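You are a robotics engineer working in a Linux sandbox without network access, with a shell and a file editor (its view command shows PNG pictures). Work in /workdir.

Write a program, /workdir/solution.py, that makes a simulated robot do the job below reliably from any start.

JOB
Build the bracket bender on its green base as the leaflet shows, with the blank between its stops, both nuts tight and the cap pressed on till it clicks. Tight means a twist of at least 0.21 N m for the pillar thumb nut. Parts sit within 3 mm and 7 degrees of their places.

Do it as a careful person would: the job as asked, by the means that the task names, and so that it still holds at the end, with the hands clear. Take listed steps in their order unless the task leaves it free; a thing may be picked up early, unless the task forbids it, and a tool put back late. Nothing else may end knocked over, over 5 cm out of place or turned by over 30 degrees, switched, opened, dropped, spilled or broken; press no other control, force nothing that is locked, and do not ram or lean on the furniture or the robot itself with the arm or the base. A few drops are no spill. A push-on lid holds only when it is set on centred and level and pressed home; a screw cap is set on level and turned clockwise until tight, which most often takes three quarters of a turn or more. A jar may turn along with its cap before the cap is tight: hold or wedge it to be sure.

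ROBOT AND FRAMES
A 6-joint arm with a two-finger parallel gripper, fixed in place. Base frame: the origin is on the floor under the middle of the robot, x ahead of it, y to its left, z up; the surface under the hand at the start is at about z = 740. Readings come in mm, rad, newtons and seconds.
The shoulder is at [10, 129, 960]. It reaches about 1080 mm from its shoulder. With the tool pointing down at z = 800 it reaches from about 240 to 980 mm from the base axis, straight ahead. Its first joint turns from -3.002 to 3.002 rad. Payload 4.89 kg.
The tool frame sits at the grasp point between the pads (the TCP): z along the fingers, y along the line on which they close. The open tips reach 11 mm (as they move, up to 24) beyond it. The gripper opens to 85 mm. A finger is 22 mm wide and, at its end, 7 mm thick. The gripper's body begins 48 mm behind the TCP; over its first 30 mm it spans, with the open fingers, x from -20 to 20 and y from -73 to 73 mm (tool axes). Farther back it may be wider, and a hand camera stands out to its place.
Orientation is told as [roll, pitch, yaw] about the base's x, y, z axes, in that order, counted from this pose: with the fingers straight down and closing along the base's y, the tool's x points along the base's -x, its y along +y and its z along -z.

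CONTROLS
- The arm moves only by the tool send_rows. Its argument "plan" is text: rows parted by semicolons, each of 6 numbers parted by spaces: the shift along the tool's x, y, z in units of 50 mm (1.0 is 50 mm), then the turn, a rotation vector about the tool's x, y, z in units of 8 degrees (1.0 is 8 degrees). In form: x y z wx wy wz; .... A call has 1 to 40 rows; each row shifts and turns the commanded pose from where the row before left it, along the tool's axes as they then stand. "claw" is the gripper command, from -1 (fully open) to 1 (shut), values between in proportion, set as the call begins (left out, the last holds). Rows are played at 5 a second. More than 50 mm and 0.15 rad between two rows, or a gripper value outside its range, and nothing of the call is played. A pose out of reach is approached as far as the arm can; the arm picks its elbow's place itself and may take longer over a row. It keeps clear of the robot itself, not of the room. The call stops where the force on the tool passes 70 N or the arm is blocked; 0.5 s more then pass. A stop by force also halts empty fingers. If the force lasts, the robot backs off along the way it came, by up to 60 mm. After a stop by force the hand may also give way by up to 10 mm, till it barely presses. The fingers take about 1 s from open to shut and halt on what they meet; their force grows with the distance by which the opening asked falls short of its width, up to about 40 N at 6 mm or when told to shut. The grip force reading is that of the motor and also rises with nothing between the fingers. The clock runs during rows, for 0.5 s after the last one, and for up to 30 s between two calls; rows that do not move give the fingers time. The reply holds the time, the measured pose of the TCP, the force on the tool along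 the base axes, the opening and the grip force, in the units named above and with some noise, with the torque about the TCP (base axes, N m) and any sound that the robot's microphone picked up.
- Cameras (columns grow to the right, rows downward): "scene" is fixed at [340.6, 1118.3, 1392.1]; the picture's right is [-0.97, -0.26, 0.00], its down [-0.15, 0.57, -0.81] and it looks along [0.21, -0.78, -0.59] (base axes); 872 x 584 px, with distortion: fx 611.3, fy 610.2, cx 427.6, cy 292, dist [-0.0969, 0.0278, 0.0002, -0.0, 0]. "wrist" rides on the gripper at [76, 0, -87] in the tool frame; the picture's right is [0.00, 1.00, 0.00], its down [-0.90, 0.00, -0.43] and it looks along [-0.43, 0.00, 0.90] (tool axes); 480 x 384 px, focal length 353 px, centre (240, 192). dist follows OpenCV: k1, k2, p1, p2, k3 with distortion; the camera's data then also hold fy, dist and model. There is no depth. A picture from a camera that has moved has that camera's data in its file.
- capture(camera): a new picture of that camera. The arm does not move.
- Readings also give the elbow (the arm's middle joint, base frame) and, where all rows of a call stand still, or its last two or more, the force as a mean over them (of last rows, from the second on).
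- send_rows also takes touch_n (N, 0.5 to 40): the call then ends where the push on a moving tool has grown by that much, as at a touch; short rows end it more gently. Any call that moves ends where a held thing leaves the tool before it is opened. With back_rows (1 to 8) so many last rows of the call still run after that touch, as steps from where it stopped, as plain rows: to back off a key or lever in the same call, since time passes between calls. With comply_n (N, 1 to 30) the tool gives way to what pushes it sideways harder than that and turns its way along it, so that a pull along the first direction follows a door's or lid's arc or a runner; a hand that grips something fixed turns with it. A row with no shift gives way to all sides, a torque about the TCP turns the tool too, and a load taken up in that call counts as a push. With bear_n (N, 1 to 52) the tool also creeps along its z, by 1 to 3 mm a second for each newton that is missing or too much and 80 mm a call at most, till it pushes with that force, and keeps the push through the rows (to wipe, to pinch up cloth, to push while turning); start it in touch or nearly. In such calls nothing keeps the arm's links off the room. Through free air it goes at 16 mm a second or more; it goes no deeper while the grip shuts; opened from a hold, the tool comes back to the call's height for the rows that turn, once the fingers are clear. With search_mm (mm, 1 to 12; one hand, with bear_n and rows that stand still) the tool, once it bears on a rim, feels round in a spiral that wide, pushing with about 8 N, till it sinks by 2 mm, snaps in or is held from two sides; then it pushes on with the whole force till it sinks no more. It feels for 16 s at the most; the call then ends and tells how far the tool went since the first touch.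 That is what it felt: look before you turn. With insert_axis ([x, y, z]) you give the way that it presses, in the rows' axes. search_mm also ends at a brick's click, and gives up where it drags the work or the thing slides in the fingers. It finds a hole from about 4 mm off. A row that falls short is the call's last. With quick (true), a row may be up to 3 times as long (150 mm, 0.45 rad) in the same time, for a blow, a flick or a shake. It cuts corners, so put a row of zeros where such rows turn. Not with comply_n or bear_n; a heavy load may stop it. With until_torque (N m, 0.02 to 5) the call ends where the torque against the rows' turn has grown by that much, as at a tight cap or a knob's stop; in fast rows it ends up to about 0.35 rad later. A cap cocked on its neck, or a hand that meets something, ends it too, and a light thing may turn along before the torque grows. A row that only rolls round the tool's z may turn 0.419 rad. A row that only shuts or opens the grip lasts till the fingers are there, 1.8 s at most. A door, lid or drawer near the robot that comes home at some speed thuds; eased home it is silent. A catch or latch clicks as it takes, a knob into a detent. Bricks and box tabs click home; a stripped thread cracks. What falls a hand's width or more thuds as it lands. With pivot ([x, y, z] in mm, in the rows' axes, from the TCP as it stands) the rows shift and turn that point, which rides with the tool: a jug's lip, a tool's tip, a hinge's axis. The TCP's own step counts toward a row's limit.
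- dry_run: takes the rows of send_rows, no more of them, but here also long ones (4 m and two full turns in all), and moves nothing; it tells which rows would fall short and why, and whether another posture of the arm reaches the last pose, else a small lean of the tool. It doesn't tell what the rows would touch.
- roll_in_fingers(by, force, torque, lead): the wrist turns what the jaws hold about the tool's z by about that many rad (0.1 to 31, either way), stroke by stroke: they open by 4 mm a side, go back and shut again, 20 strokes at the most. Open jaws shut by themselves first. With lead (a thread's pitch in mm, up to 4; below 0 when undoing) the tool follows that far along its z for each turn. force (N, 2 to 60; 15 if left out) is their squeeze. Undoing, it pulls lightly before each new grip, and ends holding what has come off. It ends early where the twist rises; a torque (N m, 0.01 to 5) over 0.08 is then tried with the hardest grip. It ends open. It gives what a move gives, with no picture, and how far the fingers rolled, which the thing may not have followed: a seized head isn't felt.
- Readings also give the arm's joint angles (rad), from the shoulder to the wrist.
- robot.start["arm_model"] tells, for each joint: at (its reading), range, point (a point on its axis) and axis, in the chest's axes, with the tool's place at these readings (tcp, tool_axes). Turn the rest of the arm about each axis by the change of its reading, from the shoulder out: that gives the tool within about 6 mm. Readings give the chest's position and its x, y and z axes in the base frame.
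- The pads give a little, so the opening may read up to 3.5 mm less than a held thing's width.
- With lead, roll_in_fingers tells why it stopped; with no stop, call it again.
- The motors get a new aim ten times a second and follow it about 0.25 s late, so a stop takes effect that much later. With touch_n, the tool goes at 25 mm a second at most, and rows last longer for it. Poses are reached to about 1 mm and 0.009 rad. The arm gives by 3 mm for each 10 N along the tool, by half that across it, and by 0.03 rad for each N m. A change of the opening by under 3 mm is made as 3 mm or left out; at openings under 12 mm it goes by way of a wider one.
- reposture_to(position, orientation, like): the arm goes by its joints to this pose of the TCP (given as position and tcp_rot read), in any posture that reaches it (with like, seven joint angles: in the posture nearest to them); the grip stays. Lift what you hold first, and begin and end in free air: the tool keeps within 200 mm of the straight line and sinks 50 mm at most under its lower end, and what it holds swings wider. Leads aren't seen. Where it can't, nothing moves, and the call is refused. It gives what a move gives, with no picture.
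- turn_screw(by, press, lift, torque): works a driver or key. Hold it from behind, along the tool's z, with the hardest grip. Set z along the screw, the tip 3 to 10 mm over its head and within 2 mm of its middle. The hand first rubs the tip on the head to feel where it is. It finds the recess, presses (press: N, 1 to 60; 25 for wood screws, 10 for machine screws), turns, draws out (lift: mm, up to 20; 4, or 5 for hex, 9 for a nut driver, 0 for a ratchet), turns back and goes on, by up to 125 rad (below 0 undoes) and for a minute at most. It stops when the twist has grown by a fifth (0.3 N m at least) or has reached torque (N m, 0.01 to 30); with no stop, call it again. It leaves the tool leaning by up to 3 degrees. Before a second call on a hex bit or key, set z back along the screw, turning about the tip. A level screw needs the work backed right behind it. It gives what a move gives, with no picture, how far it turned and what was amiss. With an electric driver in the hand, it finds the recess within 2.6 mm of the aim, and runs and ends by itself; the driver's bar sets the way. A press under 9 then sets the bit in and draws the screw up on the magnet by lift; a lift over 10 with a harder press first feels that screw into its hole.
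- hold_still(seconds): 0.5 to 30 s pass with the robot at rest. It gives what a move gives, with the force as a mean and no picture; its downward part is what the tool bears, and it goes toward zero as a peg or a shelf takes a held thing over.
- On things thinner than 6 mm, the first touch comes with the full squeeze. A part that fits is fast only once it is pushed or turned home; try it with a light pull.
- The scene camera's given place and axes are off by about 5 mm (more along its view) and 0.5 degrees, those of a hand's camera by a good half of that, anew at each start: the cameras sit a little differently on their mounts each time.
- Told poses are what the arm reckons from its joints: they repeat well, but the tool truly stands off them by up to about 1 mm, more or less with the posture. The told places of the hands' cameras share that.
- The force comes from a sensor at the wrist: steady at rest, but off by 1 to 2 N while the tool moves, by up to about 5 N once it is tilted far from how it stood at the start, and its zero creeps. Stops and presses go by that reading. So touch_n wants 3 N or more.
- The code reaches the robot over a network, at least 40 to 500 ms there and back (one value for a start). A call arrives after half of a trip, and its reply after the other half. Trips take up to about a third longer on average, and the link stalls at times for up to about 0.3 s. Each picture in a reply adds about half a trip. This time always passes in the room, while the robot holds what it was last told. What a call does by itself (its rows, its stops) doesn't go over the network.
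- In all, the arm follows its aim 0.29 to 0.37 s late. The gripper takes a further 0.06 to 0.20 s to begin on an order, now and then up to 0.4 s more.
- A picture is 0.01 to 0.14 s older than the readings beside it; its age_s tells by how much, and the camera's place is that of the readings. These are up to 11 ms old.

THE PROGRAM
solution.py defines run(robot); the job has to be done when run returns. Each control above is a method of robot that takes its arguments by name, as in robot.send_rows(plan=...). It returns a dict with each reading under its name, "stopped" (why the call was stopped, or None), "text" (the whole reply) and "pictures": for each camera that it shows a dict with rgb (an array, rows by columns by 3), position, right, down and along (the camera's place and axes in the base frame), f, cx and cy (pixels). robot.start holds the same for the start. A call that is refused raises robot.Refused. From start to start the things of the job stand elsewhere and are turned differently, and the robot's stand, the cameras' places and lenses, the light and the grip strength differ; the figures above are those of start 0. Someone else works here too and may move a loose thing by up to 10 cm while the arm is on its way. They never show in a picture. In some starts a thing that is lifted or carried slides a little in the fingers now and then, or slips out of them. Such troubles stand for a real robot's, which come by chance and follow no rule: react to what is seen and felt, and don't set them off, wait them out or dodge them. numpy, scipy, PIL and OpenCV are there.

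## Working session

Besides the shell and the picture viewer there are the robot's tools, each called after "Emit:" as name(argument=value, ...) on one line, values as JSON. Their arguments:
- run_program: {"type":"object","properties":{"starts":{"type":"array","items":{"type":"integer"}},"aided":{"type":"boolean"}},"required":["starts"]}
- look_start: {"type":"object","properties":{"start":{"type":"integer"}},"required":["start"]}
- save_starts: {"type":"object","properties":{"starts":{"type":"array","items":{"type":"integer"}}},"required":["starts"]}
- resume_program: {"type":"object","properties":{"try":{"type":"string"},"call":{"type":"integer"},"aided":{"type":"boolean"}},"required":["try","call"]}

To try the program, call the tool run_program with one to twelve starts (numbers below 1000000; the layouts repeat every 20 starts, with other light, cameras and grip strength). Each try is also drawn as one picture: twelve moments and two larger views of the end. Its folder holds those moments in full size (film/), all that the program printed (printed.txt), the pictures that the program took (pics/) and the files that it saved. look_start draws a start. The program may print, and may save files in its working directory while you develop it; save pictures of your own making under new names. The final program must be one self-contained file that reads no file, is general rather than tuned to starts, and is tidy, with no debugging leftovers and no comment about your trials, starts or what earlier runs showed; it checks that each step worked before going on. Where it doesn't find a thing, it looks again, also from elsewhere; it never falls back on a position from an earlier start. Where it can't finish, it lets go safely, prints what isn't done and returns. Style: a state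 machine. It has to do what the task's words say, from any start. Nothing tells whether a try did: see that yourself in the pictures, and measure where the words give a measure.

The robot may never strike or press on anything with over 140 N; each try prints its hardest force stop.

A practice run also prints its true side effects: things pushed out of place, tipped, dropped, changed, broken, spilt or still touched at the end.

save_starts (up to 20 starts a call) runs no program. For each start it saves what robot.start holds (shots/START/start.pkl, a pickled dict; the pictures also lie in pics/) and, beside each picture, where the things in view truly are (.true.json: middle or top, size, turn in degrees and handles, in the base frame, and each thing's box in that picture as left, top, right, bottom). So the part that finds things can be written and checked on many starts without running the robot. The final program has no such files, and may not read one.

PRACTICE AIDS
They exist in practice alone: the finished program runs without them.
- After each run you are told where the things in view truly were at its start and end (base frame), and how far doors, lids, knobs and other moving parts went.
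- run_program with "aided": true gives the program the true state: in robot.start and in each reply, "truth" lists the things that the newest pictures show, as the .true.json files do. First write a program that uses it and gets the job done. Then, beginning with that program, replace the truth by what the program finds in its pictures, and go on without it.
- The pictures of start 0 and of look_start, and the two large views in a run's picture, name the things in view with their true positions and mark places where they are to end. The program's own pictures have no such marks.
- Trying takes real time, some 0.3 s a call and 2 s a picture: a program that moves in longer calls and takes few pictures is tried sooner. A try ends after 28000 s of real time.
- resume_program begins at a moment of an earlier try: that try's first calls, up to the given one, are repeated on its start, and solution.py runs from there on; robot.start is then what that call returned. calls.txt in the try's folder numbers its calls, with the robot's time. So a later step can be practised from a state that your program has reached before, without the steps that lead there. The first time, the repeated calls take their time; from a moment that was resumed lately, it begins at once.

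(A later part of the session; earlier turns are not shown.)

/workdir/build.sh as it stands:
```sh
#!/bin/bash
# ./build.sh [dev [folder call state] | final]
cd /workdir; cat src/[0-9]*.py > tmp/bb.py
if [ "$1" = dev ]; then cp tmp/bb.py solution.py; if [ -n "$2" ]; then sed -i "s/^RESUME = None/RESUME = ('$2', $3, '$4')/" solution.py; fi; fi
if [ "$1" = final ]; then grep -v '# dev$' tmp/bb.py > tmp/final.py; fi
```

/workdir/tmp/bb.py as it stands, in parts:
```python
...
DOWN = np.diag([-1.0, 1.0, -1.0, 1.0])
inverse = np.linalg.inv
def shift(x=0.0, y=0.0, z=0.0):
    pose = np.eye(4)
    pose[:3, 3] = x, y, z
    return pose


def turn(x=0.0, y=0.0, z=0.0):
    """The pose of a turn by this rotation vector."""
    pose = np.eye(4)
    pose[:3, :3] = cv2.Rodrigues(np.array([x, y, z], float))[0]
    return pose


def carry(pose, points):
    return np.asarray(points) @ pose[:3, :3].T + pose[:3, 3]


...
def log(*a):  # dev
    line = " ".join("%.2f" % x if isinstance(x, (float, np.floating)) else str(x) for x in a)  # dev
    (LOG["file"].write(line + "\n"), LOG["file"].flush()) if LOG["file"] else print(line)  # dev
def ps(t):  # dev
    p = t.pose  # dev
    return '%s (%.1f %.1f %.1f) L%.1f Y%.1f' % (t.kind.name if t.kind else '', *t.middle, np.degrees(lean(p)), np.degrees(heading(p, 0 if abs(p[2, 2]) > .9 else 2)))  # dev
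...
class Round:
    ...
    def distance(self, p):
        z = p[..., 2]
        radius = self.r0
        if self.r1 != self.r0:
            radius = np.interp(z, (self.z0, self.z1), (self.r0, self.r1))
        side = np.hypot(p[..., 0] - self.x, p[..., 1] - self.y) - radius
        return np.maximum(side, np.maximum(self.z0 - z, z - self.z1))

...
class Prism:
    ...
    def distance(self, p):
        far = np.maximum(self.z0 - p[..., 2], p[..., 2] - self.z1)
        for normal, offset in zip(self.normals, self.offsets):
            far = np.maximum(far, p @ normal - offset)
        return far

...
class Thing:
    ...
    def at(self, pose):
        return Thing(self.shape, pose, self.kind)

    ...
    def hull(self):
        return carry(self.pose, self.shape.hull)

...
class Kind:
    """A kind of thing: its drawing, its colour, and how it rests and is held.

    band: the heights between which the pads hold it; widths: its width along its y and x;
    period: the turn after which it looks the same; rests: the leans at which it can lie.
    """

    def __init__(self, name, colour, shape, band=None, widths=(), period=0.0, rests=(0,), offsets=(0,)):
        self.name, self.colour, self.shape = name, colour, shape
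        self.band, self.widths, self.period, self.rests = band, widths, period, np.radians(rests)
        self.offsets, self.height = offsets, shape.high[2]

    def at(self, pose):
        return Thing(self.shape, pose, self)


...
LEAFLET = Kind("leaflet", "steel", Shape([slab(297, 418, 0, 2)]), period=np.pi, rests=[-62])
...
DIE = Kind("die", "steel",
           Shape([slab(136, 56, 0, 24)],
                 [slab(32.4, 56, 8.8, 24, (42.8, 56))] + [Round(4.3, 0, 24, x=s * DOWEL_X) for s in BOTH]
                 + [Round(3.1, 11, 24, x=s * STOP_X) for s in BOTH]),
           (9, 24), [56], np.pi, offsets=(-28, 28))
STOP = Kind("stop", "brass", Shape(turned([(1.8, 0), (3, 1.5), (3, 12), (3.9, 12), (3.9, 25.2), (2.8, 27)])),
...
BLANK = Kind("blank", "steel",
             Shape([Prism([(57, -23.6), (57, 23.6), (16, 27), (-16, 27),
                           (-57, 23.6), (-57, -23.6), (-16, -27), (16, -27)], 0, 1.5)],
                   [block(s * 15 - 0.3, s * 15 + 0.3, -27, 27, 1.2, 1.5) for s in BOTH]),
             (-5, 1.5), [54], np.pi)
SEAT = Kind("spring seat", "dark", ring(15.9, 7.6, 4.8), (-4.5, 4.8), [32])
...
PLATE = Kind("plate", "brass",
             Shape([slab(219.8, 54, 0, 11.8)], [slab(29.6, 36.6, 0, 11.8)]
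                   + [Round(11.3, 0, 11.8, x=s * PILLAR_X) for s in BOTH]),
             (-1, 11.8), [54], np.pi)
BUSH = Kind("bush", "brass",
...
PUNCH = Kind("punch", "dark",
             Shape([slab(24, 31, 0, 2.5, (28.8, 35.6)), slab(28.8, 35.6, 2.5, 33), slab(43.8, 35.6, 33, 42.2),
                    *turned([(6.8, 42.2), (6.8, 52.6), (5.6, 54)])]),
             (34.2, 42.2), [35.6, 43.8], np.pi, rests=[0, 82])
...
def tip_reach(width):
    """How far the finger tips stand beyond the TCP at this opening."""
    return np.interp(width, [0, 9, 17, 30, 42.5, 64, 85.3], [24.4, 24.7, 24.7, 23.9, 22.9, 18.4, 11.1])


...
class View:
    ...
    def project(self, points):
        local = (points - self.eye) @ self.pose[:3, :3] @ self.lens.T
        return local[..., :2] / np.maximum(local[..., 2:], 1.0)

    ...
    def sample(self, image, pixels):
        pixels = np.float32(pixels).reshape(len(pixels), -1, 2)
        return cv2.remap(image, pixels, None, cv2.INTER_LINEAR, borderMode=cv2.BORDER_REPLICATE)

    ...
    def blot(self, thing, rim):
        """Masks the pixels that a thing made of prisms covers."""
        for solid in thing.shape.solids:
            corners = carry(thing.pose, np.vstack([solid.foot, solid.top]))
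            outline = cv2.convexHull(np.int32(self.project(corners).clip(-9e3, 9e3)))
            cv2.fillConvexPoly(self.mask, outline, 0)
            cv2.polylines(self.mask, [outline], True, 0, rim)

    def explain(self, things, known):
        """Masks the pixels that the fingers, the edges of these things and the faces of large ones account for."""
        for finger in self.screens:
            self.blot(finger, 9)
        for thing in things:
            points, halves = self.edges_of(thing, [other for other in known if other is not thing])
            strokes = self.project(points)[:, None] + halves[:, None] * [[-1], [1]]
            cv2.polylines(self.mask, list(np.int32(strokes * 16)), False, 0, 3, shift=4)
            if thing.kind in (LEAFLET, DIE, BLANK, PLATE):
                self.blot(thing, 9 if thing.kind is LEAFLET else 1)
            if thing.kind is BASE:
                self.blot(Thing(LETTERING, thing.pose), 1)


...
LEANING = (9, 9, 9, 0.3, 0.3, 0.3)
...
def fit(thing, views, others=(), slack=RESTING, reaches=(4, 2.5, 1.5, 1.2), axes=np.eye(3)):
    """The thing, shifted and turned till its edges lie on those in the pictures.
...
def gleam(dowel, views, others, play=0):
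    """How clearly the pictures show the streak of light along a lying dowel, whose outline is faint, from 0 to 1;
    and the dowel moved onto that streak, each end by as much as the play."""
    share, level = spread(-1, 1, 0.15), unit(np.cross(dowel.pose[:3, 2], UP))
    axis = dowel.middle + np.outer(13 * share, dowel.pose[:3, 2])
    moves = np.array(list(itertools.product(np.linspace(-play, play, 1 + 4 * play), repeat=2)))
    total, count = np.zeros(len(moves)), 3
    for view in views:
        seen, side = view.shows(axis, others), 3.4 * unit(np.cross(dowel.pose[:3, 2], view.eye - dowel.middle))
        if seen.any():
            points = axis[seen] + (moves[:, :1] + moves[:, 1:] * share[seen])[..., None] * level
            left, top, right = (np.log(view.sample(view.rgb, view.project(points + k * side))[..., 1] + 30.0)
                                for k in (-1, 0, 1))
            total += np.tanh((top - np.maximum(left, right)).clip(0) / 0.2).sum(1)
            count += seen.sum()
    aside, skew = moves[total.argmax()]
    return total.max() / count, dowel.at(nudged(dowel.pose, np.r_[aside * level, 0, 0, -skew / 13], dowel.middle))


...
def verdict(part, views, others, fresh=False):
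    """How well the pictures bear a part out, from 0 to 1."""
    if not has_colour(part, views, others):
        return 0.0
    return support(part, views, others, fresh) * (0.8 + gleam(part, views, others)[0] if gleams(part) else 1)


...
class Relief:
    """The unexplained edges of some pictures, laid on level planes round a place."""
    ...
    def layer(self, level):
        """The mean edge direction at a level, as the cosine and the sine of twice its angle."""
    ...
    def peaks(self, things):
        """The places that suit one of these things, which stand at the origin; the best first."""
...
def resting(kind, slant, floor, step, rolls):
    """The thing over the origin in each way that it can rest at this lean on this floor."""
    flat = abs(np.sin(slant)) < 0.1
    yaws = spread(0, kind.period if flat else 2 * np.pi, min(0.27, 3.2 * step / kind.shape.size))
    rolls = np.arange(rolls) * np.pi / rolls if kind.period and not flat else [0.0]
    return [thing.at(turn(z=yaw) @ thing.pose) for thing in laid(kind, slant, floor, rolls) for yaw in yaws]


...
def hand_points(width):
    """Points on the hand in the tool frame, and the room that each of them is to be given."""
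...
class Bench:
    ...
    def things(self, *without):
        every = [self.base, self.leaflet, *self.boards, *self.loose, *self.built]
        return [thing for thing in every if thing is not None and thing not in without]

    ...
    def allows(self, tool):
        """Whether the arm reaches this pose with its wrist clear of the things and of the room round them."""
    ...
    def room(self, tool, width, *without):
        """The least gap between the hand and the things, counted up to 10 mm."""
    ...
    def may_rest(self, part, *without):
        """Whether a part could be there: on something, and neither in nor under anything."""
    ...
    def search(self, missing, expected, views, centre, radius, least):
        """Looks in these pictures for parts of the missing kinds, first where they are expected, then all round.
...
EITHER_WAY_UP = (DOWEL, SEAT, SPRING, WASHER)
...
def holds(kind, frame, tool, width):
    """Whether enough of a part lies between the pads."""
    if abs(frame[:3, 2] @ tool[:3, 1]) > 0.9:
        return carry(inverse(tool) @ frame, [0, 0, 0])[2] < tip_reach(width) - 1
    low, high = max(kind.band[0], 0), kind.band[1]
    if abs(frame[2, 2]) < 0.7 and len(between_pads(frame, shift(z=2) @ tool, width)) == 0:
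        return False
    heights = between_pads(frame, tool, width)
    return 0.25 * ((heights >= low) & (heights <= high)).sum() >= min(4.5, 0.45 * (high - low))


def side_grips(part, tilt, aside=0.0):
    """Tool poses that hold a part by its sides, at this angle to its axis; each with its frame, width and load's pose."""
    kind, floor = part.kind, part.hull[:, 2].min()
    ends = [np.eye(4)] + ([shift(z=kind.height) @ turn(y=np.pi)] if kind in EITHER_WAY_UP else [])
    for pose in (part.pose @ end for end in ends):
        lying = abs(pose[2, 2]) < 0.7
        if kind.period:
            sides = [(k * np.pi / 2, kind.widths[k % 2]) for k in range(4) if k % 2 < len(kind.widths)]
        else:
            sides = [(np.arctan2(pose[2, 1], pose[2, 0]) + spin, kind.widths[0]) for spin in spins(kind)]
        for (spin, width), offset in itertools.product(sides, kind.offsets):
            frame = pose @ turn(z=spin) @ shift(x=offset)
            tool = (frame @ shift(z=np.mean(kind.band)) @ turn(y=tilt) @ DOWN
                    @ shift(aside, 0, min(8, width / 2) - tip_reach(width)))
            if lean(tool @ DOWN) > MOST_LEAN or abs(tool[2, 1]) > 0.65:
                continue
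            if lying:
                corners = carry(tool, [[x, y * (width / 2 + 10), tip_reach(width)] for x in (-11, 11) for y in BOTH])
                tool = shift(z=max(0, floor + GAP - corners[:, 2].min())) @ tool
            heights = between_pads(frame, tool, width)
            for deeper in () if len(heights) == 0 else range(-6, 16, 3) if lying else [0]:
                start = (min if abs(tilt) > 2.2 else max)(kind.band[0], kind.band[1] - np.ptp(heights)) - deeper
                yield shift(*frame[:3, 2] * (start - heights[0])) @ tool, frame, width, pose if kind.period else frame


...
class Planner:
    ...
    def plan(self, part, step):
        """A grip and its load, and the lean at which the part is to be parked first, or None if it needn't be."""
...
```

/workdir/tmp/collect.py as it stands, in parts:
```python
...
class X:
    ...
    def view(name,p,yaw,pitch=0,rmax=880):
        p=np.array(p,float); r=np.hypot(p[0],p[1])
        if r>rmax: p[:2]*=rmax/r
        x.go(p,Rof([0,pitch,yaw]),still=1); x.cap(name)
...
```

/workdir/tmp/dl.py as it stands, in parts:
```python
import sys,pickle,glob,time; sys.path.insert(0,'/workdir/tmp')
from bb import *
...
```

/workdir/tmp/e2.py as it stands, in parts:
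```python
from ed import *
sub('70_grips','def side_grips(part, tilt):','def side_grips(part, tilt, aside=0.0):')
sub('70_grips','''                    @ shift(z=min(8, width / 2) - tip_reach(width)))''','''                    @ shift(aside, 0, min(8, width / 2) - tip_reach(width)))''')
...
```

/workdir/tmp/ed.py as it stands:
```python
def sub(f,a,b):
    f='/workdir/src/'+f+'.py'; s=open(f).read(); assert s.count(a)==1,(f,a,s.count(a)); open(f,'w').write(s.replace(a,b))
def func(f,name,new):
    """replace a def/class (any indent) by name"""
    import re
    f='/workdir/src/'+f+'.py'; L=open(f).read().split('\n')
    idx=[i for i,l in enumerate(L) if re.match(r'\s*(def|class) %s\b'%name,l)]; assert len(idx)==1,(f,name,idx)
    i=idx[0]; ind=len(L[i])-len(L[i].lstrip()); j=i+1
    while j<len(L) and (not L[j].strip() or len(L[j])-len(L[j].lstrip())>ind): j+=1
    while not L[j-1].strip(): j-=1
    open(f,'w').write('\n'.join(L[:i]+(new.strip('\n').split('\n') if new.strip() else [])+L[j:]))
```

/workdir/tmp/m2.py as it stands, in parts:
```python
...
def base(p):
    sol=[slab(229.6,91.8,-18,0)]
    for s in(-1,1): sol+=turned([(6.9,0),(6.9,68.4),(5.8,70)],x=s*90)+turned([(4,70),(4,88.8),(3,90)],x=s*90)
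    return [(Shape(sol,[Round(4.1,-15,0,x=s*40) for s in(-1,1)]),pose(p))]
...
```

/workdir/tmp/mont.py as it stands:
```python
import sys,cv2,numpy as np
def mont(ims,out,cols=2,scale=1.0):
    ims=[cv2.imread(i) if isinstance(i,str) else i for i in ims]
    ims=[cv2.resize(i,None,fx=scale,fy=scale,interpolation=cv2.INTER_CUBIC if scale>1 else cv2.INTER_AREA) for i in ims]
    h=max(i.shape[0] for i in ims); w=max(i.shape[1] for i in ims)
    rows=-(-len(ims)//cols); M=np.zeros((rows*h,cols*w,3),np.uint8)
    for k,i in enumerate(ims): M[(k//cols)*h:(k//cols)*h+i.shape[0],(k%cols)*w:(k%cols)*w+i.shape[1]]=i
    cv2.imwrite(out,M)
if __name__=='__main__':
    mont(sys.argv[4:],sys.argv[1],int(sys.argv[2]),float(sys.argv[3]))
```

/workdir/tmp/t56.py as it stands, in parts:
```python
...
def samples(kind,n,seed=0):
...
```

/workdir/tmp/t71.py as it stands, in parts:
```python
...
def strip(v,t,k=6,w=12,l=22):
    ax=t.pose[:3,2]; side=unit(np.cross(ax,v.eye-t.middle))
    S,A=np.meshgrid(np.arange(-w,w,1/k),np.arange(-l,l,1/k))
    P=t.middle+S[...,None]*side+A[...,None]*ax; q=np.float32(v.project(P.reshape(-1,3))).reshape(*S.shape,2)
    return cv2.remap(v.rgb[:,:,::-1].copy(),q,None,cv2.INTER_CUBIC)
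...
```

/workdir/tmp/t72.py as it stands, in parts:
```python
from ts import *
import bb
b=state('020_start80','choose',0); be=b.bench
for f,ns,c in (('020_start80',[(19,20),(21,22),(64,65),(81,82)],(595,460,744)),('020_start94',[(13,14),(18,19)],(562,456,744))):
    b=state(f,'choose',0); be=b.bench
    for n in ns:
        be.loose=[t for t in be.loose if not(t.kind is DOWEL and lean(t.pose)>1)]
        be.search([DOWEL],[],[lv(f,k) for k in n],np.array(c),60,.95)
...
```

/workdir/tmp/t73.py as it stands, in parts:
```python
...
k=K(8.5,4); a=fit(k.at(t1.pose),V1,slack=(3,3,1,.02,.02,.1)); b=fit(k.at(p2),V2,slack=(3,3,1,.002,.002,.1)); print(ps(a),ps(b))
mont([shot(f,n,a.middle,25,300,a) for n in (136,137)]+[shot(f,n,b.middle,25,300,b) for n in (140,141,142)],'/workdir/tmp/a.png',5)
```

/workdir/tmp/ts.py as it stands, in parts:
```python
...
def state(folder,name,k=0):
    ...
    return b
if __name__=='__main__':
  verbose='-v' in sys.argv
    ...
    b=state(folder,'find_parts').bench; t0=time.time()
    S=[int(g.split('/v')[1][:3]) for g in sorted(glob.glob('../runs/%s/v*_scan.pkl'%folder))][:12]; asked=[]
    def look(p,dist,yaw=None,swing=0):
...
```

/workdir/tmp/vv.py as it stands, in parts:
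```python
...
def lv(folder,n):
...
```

```bash
cd /workdir; python - <<'E'
import glob,re,collections
c=collections.Counter(); W=collections.defaultdict(list)
for f in sorted(glob.glob('runs/0[12][0789]_start*/log.txt')):
    if f[5:8] in('010',): continue
    st=None; ev=[]
    for l in open(f):
        m=re.match(r'([A-Z_]+) t=\d+ cpu=\d+ call=\d+ ?(.*?) ?(-?[\d.]+)?$',l.strip())
        if m: st=(m[1],m[2])
        if l.startswith('TROUBLE') and ('left the' in l) and st[0]!='RECOVER': ev.append(st[1]+':'+st[0][:2]); c[st[1]]+=1
        if l.startswith('  lifted'):
            m=re.search(r'\[([^\]]*)\]',l); W[st[1]].append(float(m[1].split(',')[2]))
        if l.startswith('  aim blank') and not re.search(r' 76[01]\.\d\)',l): ev.append(l.strip()[4:40])
    if ev: print(f[5:16],ev)
print(c)
import numpy as np
print({k:round(float(np.median(v)),1) for k,v in W.items()})
E
```

```text
017_start61 ['blank (673.8 52.6 762.0) L0.0 Y-91.4']
017_start64 ['blank (350.0 636.0 762.7) L0.0 Y-45.']
017_start66 ['blank (604.8 455.7 762.0) L0.0 Y-92.']
017_start68 ['blank (597.1 551.9 762.1) L0.0 Y-89.']
017_start69 ['spring:BR']
017_start76 ['die:BR']
017_start79 ['blank (646.5 551.0 762.3) L0.0 Y-89.']
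018_start60 ['plate:BR', 'bush:BR']
018_start61 ['dowel:BR']
018_start62 ['blank (594.4 550.0 762.1) L0.0 Y-83.']
018_start64 ['dowel:BR', 'blank (349.8 635.9 763.5) L0.0 Y-45.']
018_start66 ['blank (604.9 455.8 762.1) L0.0 Y-92.']
018_start67 ['stop:BR']
018_start71 ['blank (605.3 561.6 763.0) L0.0 Y-93.']
018_start75 ['blank (597.4 501.3 762.0) L0.0 Y-90.']
018_start76 ['stop:PA', 'blank (604.8 371.4 788.8) L7.6 Y-88.']
018_start79 ['blank (646.1 551.2 762.7) L0.0 Y-89.']
019_start62 ['blank (594.6 549.9 763.2) L0.0 Y-83.', 'nut:BR']
019_start72 ['plate:BR']
019_start76 ['bush:BR', 'nut:BR']
019_start83 ['plate:BR']
019_start85 ['blank (696.8 301.8 762.0) L0.0 Y-90.', 'bush:BR']
019_start88 ['blank (599.1 551.1 762.0) L0.0 Y-90.']
019_start89 ['blank (599.0 602.1 762.7) L0.0 Y-90.']
019_start98 ['blank (700.1 99.5 763.0) L0.0 Y-89.7']
020_start67 ['punch:BR']
020_start76 ['bush:BR', 'bush:PA', 'bush:PA']
020_start81 ['blank (675.2 52.9 762.5) L0.0 Y-91.2']
020_start84 ['stop:BR', 'blank (351.1 637.2 762.9) L0.0 Y-44.', 'plate:BR']
020_start91 ['stop:PA', 'nut:BR']
020_start93 ['blank (601.6 449.7 762.4) L0.0 Y-85.', 'bush:BR']
020_start94 ['blank (647.4 550.9 762.5) L0.0 Y-89.']
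020_start97 ['blank (588.9 604.6 762.3) L0.0 Y-92.']
020_start99 ['spring:PA', 'bush:BR']
Counter({'bush': 8, 'plate': 4, 'stop': 4, 'nut': 3, 'spring': 2, 'dowel': 2, 'die': 1, 'punch': 1})
{'dowel': -0.4, 'die': -3.9, 'stop': -0.4, 'blank': -0.5, 'spring seat': -0.6, 'spring': -0.6, 'plate': -3.6, 'bush': -0.9, 'punch': -4.2, 'washer': -0.7, 'nut': -0.9, 'cap': -0.4}
```

```bash
cd /workdir/tmp; python - <<'E'
from ed import *
sub('20_kit','''    period: the turn after which it looks the same; rests: the leans at which it can lie.
''','''    period: the turn after which it looks the same; rests: the leans at which it can lie;
    offsets: where the pads may hold it, along its x and y (off its middle in y, one finger is in its window).
''')
sub('20_kit','rests=(0,), offsets=(0,)):','rests=(0,), offsets=((0, 0),)):')
sub('20_kit','offsets=(-28, 28))','offsets=[(-28, 0), (28, 0)])')
sub('20_kit','(-1, 11.8), [54], np.pi)','(-1, 11.8), [54], np.pi, offsets=[(0, 0), (-28, 0), (28, 0), (0, 22.65)])')
sub('70_grips','''        for (spin, width), offset in itertools.product(sides, kind.offsets):
            frame = pose @ turn(z=spin) @ shift(x=offset)
            tool = (frame @ shift(z=np.mean(kind.band)) @ turn(y=tilt) @ DOWN
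                    @ shift(aside, 0, min(8, width / 2) - tip_reach(width)))
''','''        for (spin, whole), (x, y) in itertools.product(sides, kind.offsets):
            frame, width = pose @ turn(z=spin) @ shift(x, y), whole - 2 * abs(y)
            tool = (frame @ shift(z=np.mean(kind.band)) @ turn(y=tilt) @ DOWN
                    @ shift(aside, 0, min(8, width / 2) - tip_reach(width)))
''')
sub('20_kit','(28, 0), (0, 22.65)])','(28, 0), (0, -22.65), (0, 22.65)])')
sub('70_grips','>= min(4.5, 0.45 * (high - low))','>= min(4.5, 0.5 * (high - low - 1))')
E
../build.sh; python lint.py; timeout 550 python t56.py 30 blank plate
```

```text
blank {'direct': 15, 'none': 10, 'up': 5} 13s (94 -171 -8 L0) (-34 97 -17 L0) (14 -132 -8 L0) (-15 85 -17 L0) (32 -135 -8 L0) (-12 -80 -17 L0) (111 -132 -8 L0) (176 -251 -8 L0) (0 186 -16 L0) (111 -143 -8 L0)
plate {'direct': 26, 'none': 3, 'up': 1} 54s (31 -15 29 L0) (28 -12 29 L0) (-30 21 29 L0)
```

```bash
cd /workdir/tmp; python - <<'E'
from ed import *
sub('20_kit','(-5, 1.5), [54], np.pi)','(-5, 3), [54], np.pi)')
E
../build.sh; timeout 550 python t56.py 30 blank; grep -n "TROUBLE" ../runs/020_start67/log.txt; sed -n '/TROUBLE the arm did not/,$p' ../runs/020_start67/log.txt | head -70 | cut -c1-200 | tr '\n' '~' | sed 's/~  \[v\([0-9]*\) [a-z]*\]/ v\1/g' | tr '~' '\n'
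```

```text
blank {'direct': 15, 'none': 10, 'up': 5} 15s (94 -171 -8 L0) (-34 97 -17 L0) (14 -132 -8 L0) (-15 85 -17 L0) (32 -135 -8 L0) (-12 -80 -17 L0) (111 -132 -8 L0) (176 -251 -8 L0) (0 186 -16 L0) (111 -143 -8 L0)
433:TROUBLE the arm did not arrive (stopped in row 11: the held thing left the tool)
TROUBLE the arm did not arrive (stopped in row 11: the held thing left the tool)
RECOVER t=802 cpu=44 call=334 punch 0
REVIEW t=805 cpu=44 call=336 punch 0
  seek base 0.66 (0.72 0.53 -0.00 | -0.0 -0.0 -0.1) v066
  check punch 0.23 (0.40 -0.12 0.06 | 0.0 0.0 0.3) off 0.56 raised 0.28 (-0.10 0.05 -0.64 | 0.6 1.2 0.5) -0.01 v067 v068
CHOOSE t=819 cpu=45 call=342 punch 0
HUNT t=819 cpu=45 call=342 punch 0 v069 v070 v071 v072 v073 v074
  doubtful [(0.17, 'punch (564.8 -22.6 778.6) L82.0 Y-87.3'), (0.17, 'punch (560.3 -24.9 769.2) L81.9 Y-89.0'), (0.17, 'punch (566.2 -24.4 784.2) L0.0 Y88.8'), (0.17, 'punch (574.8 -32.6 783.7) L82.0 
CHOOSE t=839 cpu=61 call=354 punch 0
HUNT t=839 cpu=61 call=354 punch 0
  board punch board (596.3 -189.9 751.6) L0.2 Y-91.0 0.59 v075 v076 v077 v078 v079 v080
  doubtful [(0.23, 'punch (567.0 -31.8 775.1) L0.0 Y90.8'), (0.23, 'punch (568.3 -30.6 766.2) L0.0 Y90.4'), (0.22, 'punch (567.2 -32.7 775.5) L0.0 Y90.8'), (0.21, 'punch (514.1 -296.9 765.7) L82.0 Y-8
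CHOOSE t=877 cpu=72 call=366 punch 0
HUNT t=877 cpu=72 call=366 punch 0 v081 v082 v083 v084 v085 v086
  doubtful [(0.19, 'punch (564.1 -22.9 778.6) L82.0 Y-86.7'), (0.19, 'punch (557.2 -23.0 778.5) L82.0 Y-89.6'), (0.16, 'punch (560.6 -24.5 784.5) L0.0 Y90.4'), (0.16, 'punch (579.7 -33.1 774.5) L82.1 
CHOOSE t=906 cpu=90 call=378 punch 0
HUNT t=906 cpu=90 call=378 punch 0
  no place to look from [247.59  13.76 749.7 ] v087 v088 v089 v090 v091 v092
  doubtful [(0.2, 'punch (589.5 185.6 774.1) L82.0 Y78.0'), (0.18, 'punch (578.2 -32.8 774.1) L82.0 Y-95.6'), (0.14, 'punch (591.1 223.4 765.1) L82.0 Y-88.3'), (0.13, 'punch (584.0 219.7 774.1) L82.0 
CHOOSE t=942 cpu=97 call=389 punch 0
HUNT t=942 cpu=97 call=389 punch 0
  board die board (615.9 348.9 751.1) L0.0 Y-88.4 0.62 v093 v094 v095 v096 v097 v098
  doubtful [(0.19, 'punch (568.5 186.9 775.0) L0.0 Y89.7'), (0.15, 'punch (735.9 246.9 775.3) L0.0 Y89.5'), (0.11, 'punch (705.7 251.8 775.6) L0.0 Y80.2'), (0.1, 'punch (726.6 248.3 766.6) L0.0 Y81.1'
CHOOSE t=968 cpu=104 call=401 punch 0
HUNT t=968 cpu=104 call=401 punch 0 v099 v100 v101 v102 v103 v104
  doubtful [(0.22, 'punch (603.5 -44.8 775.4) L0.0 Y174.2'), (0.19, 'punch (593.4 -19.1 779.2) L82.0 Y-179.8'), (0.19, 'punch (568.2 -27.6 802.9) L82.0 Y-90.2'), (0.19, 'punch (582.1 -38.8 803.1) L82.
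CHOOSE t=997 cpu=122 call=413 punch 0
HUNT t=997 cpu=122 call=413 punch 0
  board punch board (596.1 -189.7 752.1) L0.2 Y-91.1 0.61 v105 v106
```

```bash
cd /workdir/tmp; cat > t74.py <<'E'
from ts import *
def clumps(relief,size,z0,z1):
    levels=range(round(z0/(3*relief.step)),round(z1/(3*relief.step)))
    k=size/relief.step/2
    M=np.array([cv2.GaussianBlur(np.maximum(cv2.magnitude(*relief.layer(l))-.25,0),(0,0),k) for l in levels])
    from scipy.ndimage import gaussian_filter1d
    M=gaussian_filter1d(M,k/3,axis=0)
    best,which=M.max(0),M.argmax(0); out=[]; show=best.copy()
    for _ in range(6):
        r,c=np.unravel_index(best.argmax(),best.shape); out.append((best[r,c],np.r_[relief.corner+relief.step*np.array([c,r]),levels[which[r,c]]*3*relief.step])); cv2.circle(best,(int(c),int(r)),int(3*k+5),0,-1)
    return out,show
if __name__=='__main__':
    f='020_start67'; b=state(f,'hunt',2); be=b.bench; ims=[]
    for n in (69,81,99):
        V=[lv(f,k) for k in range(n,n+6)]
        for v in V: v.explain(be.things(),be.things())
        t0=time.time(); o,show=clumps(Relief(V,be.base.middle,240,1.7),PUNCH.shape.size,740,860); print(time.time()-t0)
        for s,p in o: print('  %.3f'%s,p.round())
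        ims.append(cv2.resize(np.uint8(np.clip(show/show.max()*255,0,255)),(384,384))[...,None].repeat(3,2)); ims.append((V[1].rgb[:,:,::-1]*(V[1].mask[...,None]/510+.5)).astype(np.uint8))
    mont(ims,'/workdir/tmp/a.png',4)
E
python t74.py
```

```text
0.4982438087463379
  0.122 [544. 220. 740.]
  0.101 [588. -13. 740.]
  0.101 [525.  79. 857.]
  0.098 [527. 314. 740.]
  0.097 [ 527. -111.  740.]
  0.091 [707. 229. 740.]
0.4270288944244385
  0.123 [544. 220. 740.]
  0.103 [520.  81. 857.]
  0.102 [588. -13. 740.]
  0.093 [ 528. -111.  740.]
  0.093 [523. 275. 750.]
  0.090 [707. 229. 740.]
0.5482041835784912
  0.143 [598. -42. 740.]
  0.111 [ 686. -137.  740.]
  0.098 [608. 181. 740.]
  0.097 [537. 219. 740.]
  0.087 [642.  -4. 740.]
  0.087 [574.  11. 740.]
```

View /workdir/tmp/a.png

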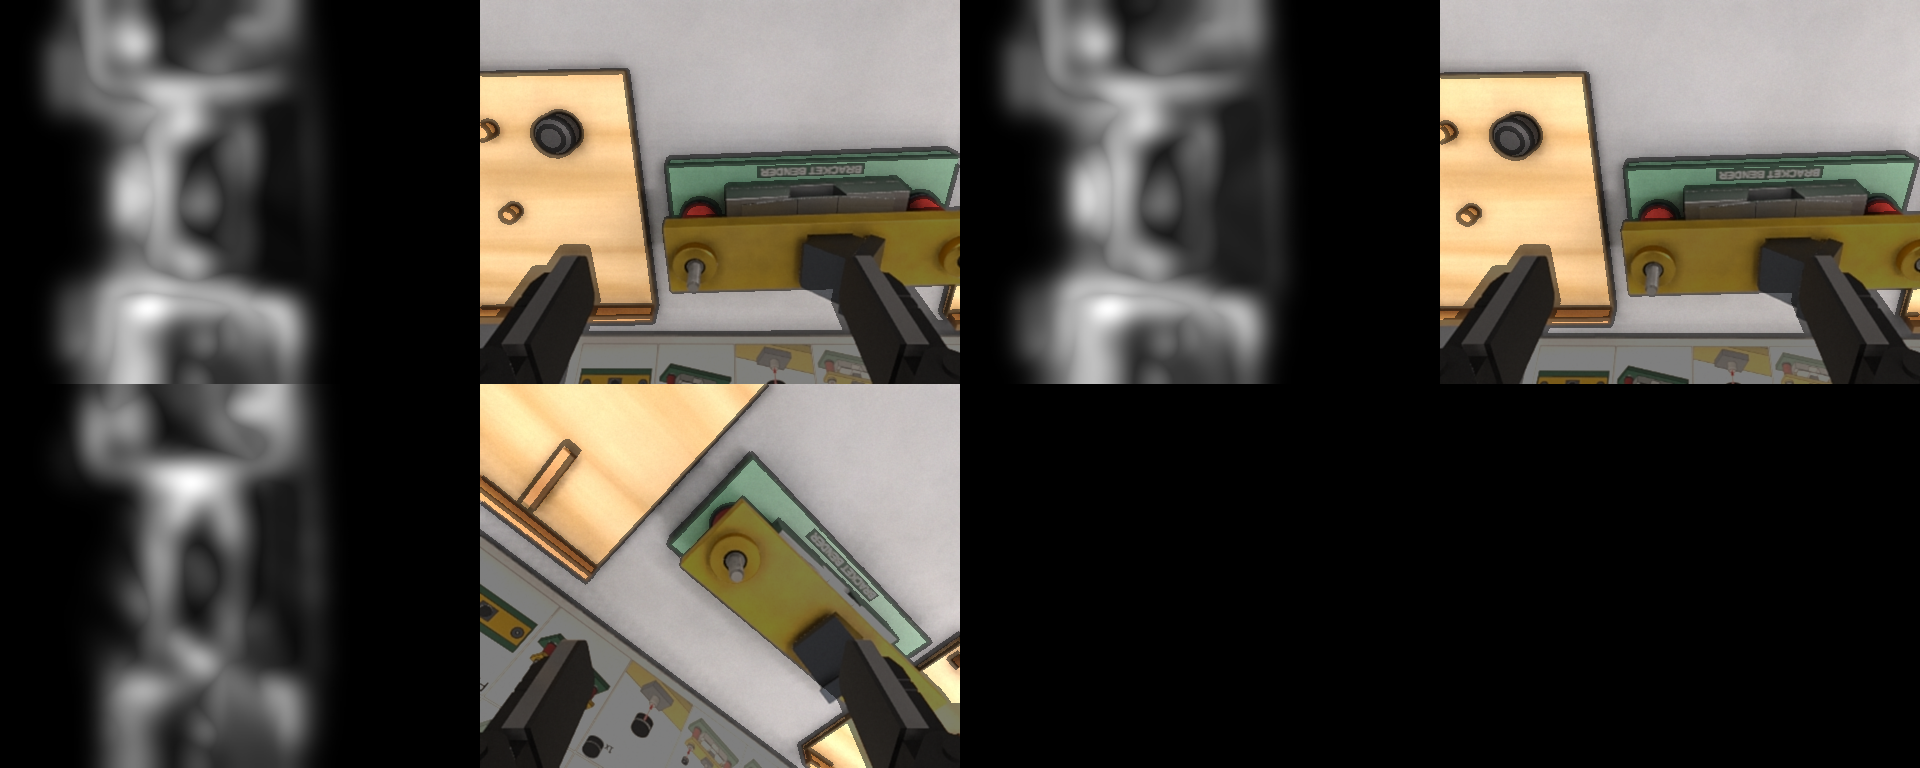

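```bash
cd /workdir/tmp; F="020_start97 020_start93 020_start67 020_start88 020_start76 020_start80 020_start81 020_start84 020_start86 020_start91 020_start94 020_start99"; cp bb.py bb_mask.py; mkdir -p m1; cp bb.py dl.py vv.py ts.py m1/; python - <<'E'
from ed import *
sub('30_view','''            if thing.kind in (LEAFLET, DIE, BLANK, PLATE):
                self.blot(thing, 9 if thing.kind is LEAFLET else 1)
''','''            if thing.kind is LEAFLET:
                self.blot(thing, 9)
''')
sub('30_view','"""Masks the pixels that the fingers, the edges of these things and the faces of large ones account for."""','"""Masks the pixels that the fingers, the edges of these things and the print on them account for."""')
E
../build.sh; head -5 dl.py; (sed -i "s#/workdir/tmp'#/workdir/tmp/m1'#" m1/dl.py; sed -i "s#'../runs#'/workdir/runs#" m1/ts.py; cd m1; timeout 570 python ts.py $F > ../o1.txt 2>&1 &) ; timeout 570 python ts.py $F > o2.txt; sleep 3; cut -c1-250 o1.txt; echo; cut -c1-250 o2.txt
```

```text
import sys,pickle,glob,time; sys.path.insert(0,'/workdir/tmp')
from bb import *
from mont import mont
np.set_printoptions(precision=3,suppress=True,linewidth=170)
def load(f,cal=np.eye(4)):
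Traceback (most recent call last):
  File "/workdir/tmp/m1/ts.py", line 2, in <module>
    from vv import *
  File "/workdir/tmp/m1/vv.py", line 2, in <module>
    from dl import *
  File "/workdir/tmp/m1/dl.py", line 3, in <module>
    from mont import mont
ModuleNotFoundError: No module named 'mont'

020_start97 18s 2 looks doubt dowel[722. 723. 755.]; doubt stop[512. 549. 763.]
020_start93 42s 0 looks MISS dowel[732. 401. 755.]
020_start67 23s 1 looks doubt stop[542. 240. 763.]
020_start88 42s 2 looks doubt stop[524. 524. 763.]; doubt stop[524. 494. 763.]
020_start76 33s 1 looks doubt stop[553. 534. 753.]; EXTRA cap (505.1 261.9 755.1) lean 90.0 yaw 67.7
020_start80 66s 8 looks doubt dowel[552. 552. 764.]; doubt stop[537. 520. 763.]; doubt dowel[595. 460. 744.]; doubt stop[536. 450. 744.]; doubt spring[688. 689. 771.]; doubt bush[598.  64. 759.]; EXTRA dowel (534.9 454.1 743.4) lean 90.0 yaw 96.1
020_start81 30s 0 looks 
020_start84 27s 0 looks EXTRA cap (550.2 314.2 756.7) lean 20.2 yaw 3.8
020_start86 62s 4 looks doubt stop[530. 431. 763.]; doubt dowel[500. 601. 764.]; doubt stop[529. 401. 763.]; doubt spring seat[550. 552. 759.]
020_start91 29s 2 looks doubt stop[530. 539. 763.]
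020_start94 30s 0 looks 
020_start99 27s 0 looks 
```

```bash
cd /workdir/tmp; cp mont.py m1/; F1="020_start97 020_start93 020_start67 020_start88 020_start76 020_start80"; F2="020_start81 020_start84 020_start86 020_start91 020_start94 020_start99"; cd m1; (timeout 570 python ts.py $F1 > ../o1.txt 2>&1 &) ; timeout 570 python ts.py $F2 > ../o3.txt; sleep 45; cut -c1-250 ../o1.txt ../o3.txt; cd ..; python ts.py -v 020_start84 | grep "cap" | cut -c1-200; grep "found cap" ../runs/020_start84/log.txt ../runs/020_start76/log.txt;  python ts.py -v 020_start93 | grep "dowel" | cut -c1-200; grep "dowel (" ../runs/020_start93/log.txt | head -8 | cut -c1-200
```

```text
020_start97 23s 2 looks doubt dowel[722. 723. 755.]; doubt stop[512. 549. 763.]
020_start93 47s 0 looks MISS dowel[732. 401. 755.]
020_start67 27s 1 looks doubt stop[542. 240. 763.]
020_start88 48s 2 looks doubt stop[524. 524. 763.]; doubt stop[524. 494. 763.]
020_start76 37s 1 looks doubt stop[553. 534. 753.]; EXTRA cap (505.1 261.9 755.1) lean 90.0 yaw 67.7
020_start80 73s 8 looks doubt dowel[552. 552. 764.]; doubt stop[537. 520. 763.]; doubt dowel[595. 460. 744.]; doubt stop[536. 450. 744.]; doubt spring[688. 689. 771.]; doubt bush[598.  64. 759.]; EXTRA dowel (534.9 454.1 743.4) lean 90.0 yaw 96.1
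020_start81 36s 0 looks 
020_start84 29s 0 looks EXTRA cap (550.2 314.2 756.7) lean 20.2 yaw 3.8
020_start86 79s 4 looks doubt stop[530. 431. 763.]; doubt dowel[500. 601. 764.]; doubt stop[529. 401. 763.]; doubt spring seat[550. 552. 759.]
020_start91 34s 2 looks doubt stop[530. 539. 763.]
020_start94 34s 0 looks 
020_start99 26s 0 looks 
  polish cap (550.4 313.1 758.5) L9.6 Y-0.1 0.57 -> cap (550.2 314.2 756.7) L20.2 Y3.8 0.67
  found cap (550.2 314.2 756.7) L20.2 Y3.8 0.57
020_start84 25s 0 looks EXTRA cap (550.2 314.2 756.7) lean 20.2 yaw 3.8
../runs/020_start84/log.txt:  found cap (550.2 314.2 756.7) L20.2 Y3.8 0.57
../runs/020_start84/log.txt:  found cap (561.3 302.6 760.3) L2.5 Y0.1 0.76
../runs/020_start76/log.txt:  found cap (505.1 261.9 755.1) L90.0 Y67.7 0.87
  found dowel (602.8 533.1 764.8) L0.0 Y0.1 0.76
  doubtful [(0.76, 'dowel (602.8 533.1 764.8) L0.0 Y0.1'), (0.4, 'dowel (665.0 588.8 754.0) L90.0 Y92.9'), (0.37, 'dowel (658.4 587.9 767.0) L90.0 Y89.6'), (0.36, 'dowel (680.6 588.2 753.9) L90.0 Y-89
020_start93 35s 0 looks MISS dowel[732. 401. 755.]
  found dowel (602.8 533.1 764.8) L0.0 Y0.1 0.76
  doubtful [(0.76, 'dowel (602.8 533.1 764.8) L0.0 Y0.1'), (0.5, 'dowel (665.0 588.8 754.0) L90.0 Y92.9'), (0.47, 'dowel (658.4 587.9 767.0) L90.0 Y89.6'), (0.4, 'dowel (675.4 589.1 754.4) L90.0 Y-79.
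  doubtful [(0.34, 'dowel (493.3 267.0 744.8) L90.0 Y-4.2'), (0.31, 'dowel (671.8 545.8 753.4) L90.0 Y-163.0'), (0.29, 'dowel (525.2 430.1 753.8) L90.0 Y4.9'), (0.27, 'dowel (665.2 574.8 766.6) L90.0 
 close look at dowel (493.3 267.0 744.8) L90.0 Y-4.2
  doubtful [(0.15, 'dowel (479.1 219.1 753.5) L90.0 Y85.0'), (0.15, 'dowel (493.6 266.8 744.5) L90.0 Y-3.4'), (0.13, 'dowel (475.6 208.6 755.6) L0.0 Y0.0'), (0.13, 'dowel (494.6 269.8 753.5) L90.0 Y16
 close look at dowel (671.8 545.8 753.4) L90.0 Y-163.0
  doubtful [(0.32, 'dowel (664.8 589.7 755.6) L0.0 Y-0.0'), (0.27, 'dowel (662.0 538.6 765.1) L0.0 Y3.2'), (0.27, 'dowel (660.6 592.5 764.6) L0.0 Y0.0'), (0.25, 'dowel (627.5 496.7 753.5) L90.0 Y103.2
 close look at dowel (525.2 430.1 753.8) L90.0 Y4.9
```

```bash
cd /workdir/tmp; python - <<'E'
from ed import *
sub('40_find','''            left, top, right = (np.log(view.sample(view.rgb, view.project(points + k * side))[..., 1] + 30.0)
                                for k in (-1, 0, 1))
            total += np.tanh((top - np.maximum(left, right)).clip(0) / 0.2).sum(1)
''','''            logs = np.log([view.sample(view.rgb, view.project(points + k * side)) + 30.0 for k in (-1, 0, 1)])
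            (left, top, right), white = logs[..., 1], (logs[..., 1] - logs[..., 2]).mean(0) < 0.22
            total += (white * np.tanh((top - np.maximum(left, right)).clip(0) / 0.2)).sum(1)
''')
E
../build.sh; python ts.py 020_start80 020_start76 | cut -c1-300; python t72.py | cut -c1-200 | head -7
cat > t75.py <<'E'
from t56 import *
for b,t in samples(BLANK,30):
    b.bench.loose.append(t); p=b.planner.plan(t,b.step)
    if p is None:
        o=[]
        for tool,frame,w,pose in side_grips(t,0):
            tool=shift(z=t.hull[:,2].min()+1.2-carry(tool,[0,0,tip_reach(w)])[2])@tool
            worst=min(b.bench.things(t),key=lambda x:x.distance(carry(tool,hand_points(59)[0])).min())
            o.append((b.bench.allows(tool),round(float(b.bench.room(tool,59,t)),1),worst.kind.name))
        print(carry(inverse(b.bench.base.pose),t.middle).round(),o)
    b.bench.loose.remove(t)
E
python t75.py
```

```text
020_start80 59s 8 looks doubt dowel[552. 552. 764.]; doubt stop[537. 520. 763.]; doubt dowel[595. 460. 744.]; doubt spring[688. 689. 771.]; doubt bush[598.  64. 759.]
020_start76 24s 1 looks doubt stop[553. 534. 753.]; EXTRA cap (505.1 261.9 755.1) lean 90.0 yaw 67.7
  doubtful [(0.59, 'dowel (594.7 461.0 743.6) L85.5 Y83.6'), (0.56, 'dowel (594.9 461.4 743.8) L90.0 Y-97.9'), (0.53, 'dowel (595.1 461.6 743.4) L90.0 Y-99.2'), (0.34, 'dowel (539.0 451.1 754.0) L0.0 
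  doubtful [(0.6, 'dowel (594.7 461.1 743.2) L90.0 Y82.0'), (0.59, 'dowel (594.8 461.2 743.6) L90.0 Y-97.6'), (0.31, 'dowel (536.4 471.3 754.7) L0.0 Y0.1'), (0.26, 'dowel (584.5 465.0 754.3) L0.0 Y-8.
  doubtful [(0.51, 'dowel (594.5 461.5 744.1) L90.0 Y-97.5'), (0.5, 'dowel (594.7 461.5 744.1) L90.0 Y-97.6'), (0.48, 'dowel (592.1 460.8 750.5) L95.8 Y80.2'), (0.39, 'dowel (591.2 461.1 752.4) L90.0 
  doubtful [(0.62, 'dowel (594.7 461.4 744.2) L90.0 Y-97.0'), (0.61, 'dowel (594.8 461.3 743.9) L90.0 Y-98.6'), (0.5, 'dowel (592.5 460.4 752.5) L90.0 Y-99.6'), (0.34, 'dowel (539.7 451.2 754.4) L0.0 
  doubtful [(0.94, 'dowel (561.7 454.5 744.9) L90.0 Y83.6'), (0.88, 'dowel (562.0 454.6 744.5) L90.0 Y-98.0'), (0.71, 'dowel (561.1 454.8 744.3) L90.0 Y83.8'), (0.29, 'dowel (577.0 475.6 753.2) L90.0 
  doubtful [(0.87, 'dowel (562.1 454.6 744.1) L90.0 Y-97.2'), (0.82, 'dowel (561.6 454.4 744.9) L90.0 Y82.0'), (0.3, 'dowel (555.2 462.3 755.7) L0.0 Y-8.5'), (0.28, 'dowel (566.9 481.1 764.2) L0.0 Y-0
  doubtful [(0.47, 'dowel (595.1 461.0 744.1) L90.0 Y90.9'), (0.46, 'dowel (593.7 461.1 743.8) L90.0 Y75.5'), (0.45, 'dowel (594.3 460.3 743.7) L90.0 Y-84.7'), (0.43, 'dowel (589.9 462.6 751.2) L90.0 
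[  95. -172.   -9.] [(np.True_, -3.4, 'die board'), (np.True_, -3.4, 'die board')]
[-34.  98. -17.] [(np.True_, -0.3, 'die'), (np.True_, -0.3, 'die')]
[  14. -133.   -8.] [(np.True_, -2.8, 'die board'), (np.True_, -2.8, 'die board')]
[-15.  86. -17.] [(False, -3.5, 'base'), (np.True_, -3.5, 'base')]
[  33. -135.   -8.] [(np.True_, -3.9, 'die board'), (np.True_, -3.9, 'die board')]
[-13. -81. -17.] [(np.True_, -8.5, 'base'), (np.True_, -8.5, 'base')]
[ 111. -132.   -9.] [(np.True_, -2.5, 'die board'), (np.True_, -2.5, 'die board')]
[ 176. -252.   -9.] [(np.True_, -3.6, 'die board'), (np.True_, -3.6, 'die board')]
[ -0. 187. -17.] [(np.True_, -2.9, 'die board'), (np.True_, -2.9, 'die board')]
[ 112. -144.   -9.] [(False, -3.3, 'die board'), (np.True_, -3.3, 'die board')]
```

```bash
cd /workdir/tmp; cat > t76.py <<'E'
from ts import *
f='020_start67'; b=state(f,'hunt',2); be=b.bench
for n in (69,81,99):
    V=[lv(f,k) for k in range(n,n+6)]
    be.search([PUNCH],[],V,be.base.middle,240,.95)
def tumbled(kind,step):
    top=np.pi/2 if kind in EITHER_WAY_UP else np.pi
    return [t.at(shift(*-t.middle)@t.pose) for s in np.arange(0,top+.01,np.pi/8) for t in resting(kind,s,0,step*1.5,4)]
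for V,c,r,step in (([lv(f,k) for k in (67,68)],(600,76,820),60,1.7),([lv(f,k) for k in range(81,87)],be.base.middle,240,2.5)):
    t0=time.time()
    for v in V: v.explain(be.things(),be.things())
    R_=Relief(V,c,r,step); T=tumbled(PUNCH,step); print(len(T)); G=[]
    for z in np.arange(812,850,7.5):
        for p in itertools.islice(R_.peaks([t.at(shift(z=z)@t.pose) for t in T]),2):
            g=fit(p,V,be.things(),LEANING,(5,4,3,2,1.5,1.2)); G.append((verdict(g,V,be.things(),True),g))
    print(time.time()-t0)
    for s,g in sorted(G,key=lambda p:-p[0])[:5]: print('%.2f'%s,ps(g),be.may_rest(g))
E
python t76.py | cut -c1-260
```

```text
  doubtful [(0.25, 'punch (595.2 93.4 845.8) L0.0 Y90.0'), (0.24, 'punch (594.8 93.2 845.8) L0.0 Y90.8'), (0.2, 'punch (588.0 86.9 808.9) L0.0 Y89.7'), (0.2, 'punch (567.6 94.4 846.1) L0.0 Y90.1')]
  doubtful [(0.24, 'punch (594.1 93.4 845.5) L0.0 Y90.1'), (0.23, 'punch (600.1 93.3 845.4) L0.0 Y89.8'), (0.22, 'punch (594.8 93.1 845.8) L0.0 Y90.4'), (0.2, 'punch (567.3 90.0 839.8) L82.0 Y-90.5')]
  doubtful [(0.21, 'punch (602.1 83.0 846.3) L0.0 Y95.3'), (0.21, 'punch (601.7 82.4 846.1) L0.0 Y98.9'), (0.19, 'punch (603.2 69.2 839.8) L82.0 Y90.0'), (0.18, 'punch (589.9 72.5 844.4) L82.0 Y179.7')]
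754
8.051682233810425
0.44 punch (600.5 83.1 834.8) lean 43.8 yaw 90.5 True
0.33 punch (602.0 84.3 828.6) lean 44.3 yaw 89.9 True
0.32 punch (599.1 84.0 839.7) lean 44.5 yaw 91.3 True
0.23 punch (609.7 86.0 811.7) lean 66.3 yaw 90.2 True
0.23 punch (603.1 89.5 811.0) lean 21.5 yaw -178.0 True
668
11.435731172561646
0.16 punch (545.4 96.5 826.7) lean 89.7 yaw -7.8 True
0.16 punch (544.9 83.6 834.6) lean 89.9 yaw 7.7 False
0.15 punch (547.5 71.2 819.1) lean 90.7 yaw 7.8 True
0.15 punch (525.1 91.2 849.7) lean 90.6 yaw -179.8 False
0.15 punch (540.1 91.1 841.8) lean 90.0 yaw -7.8 False
```

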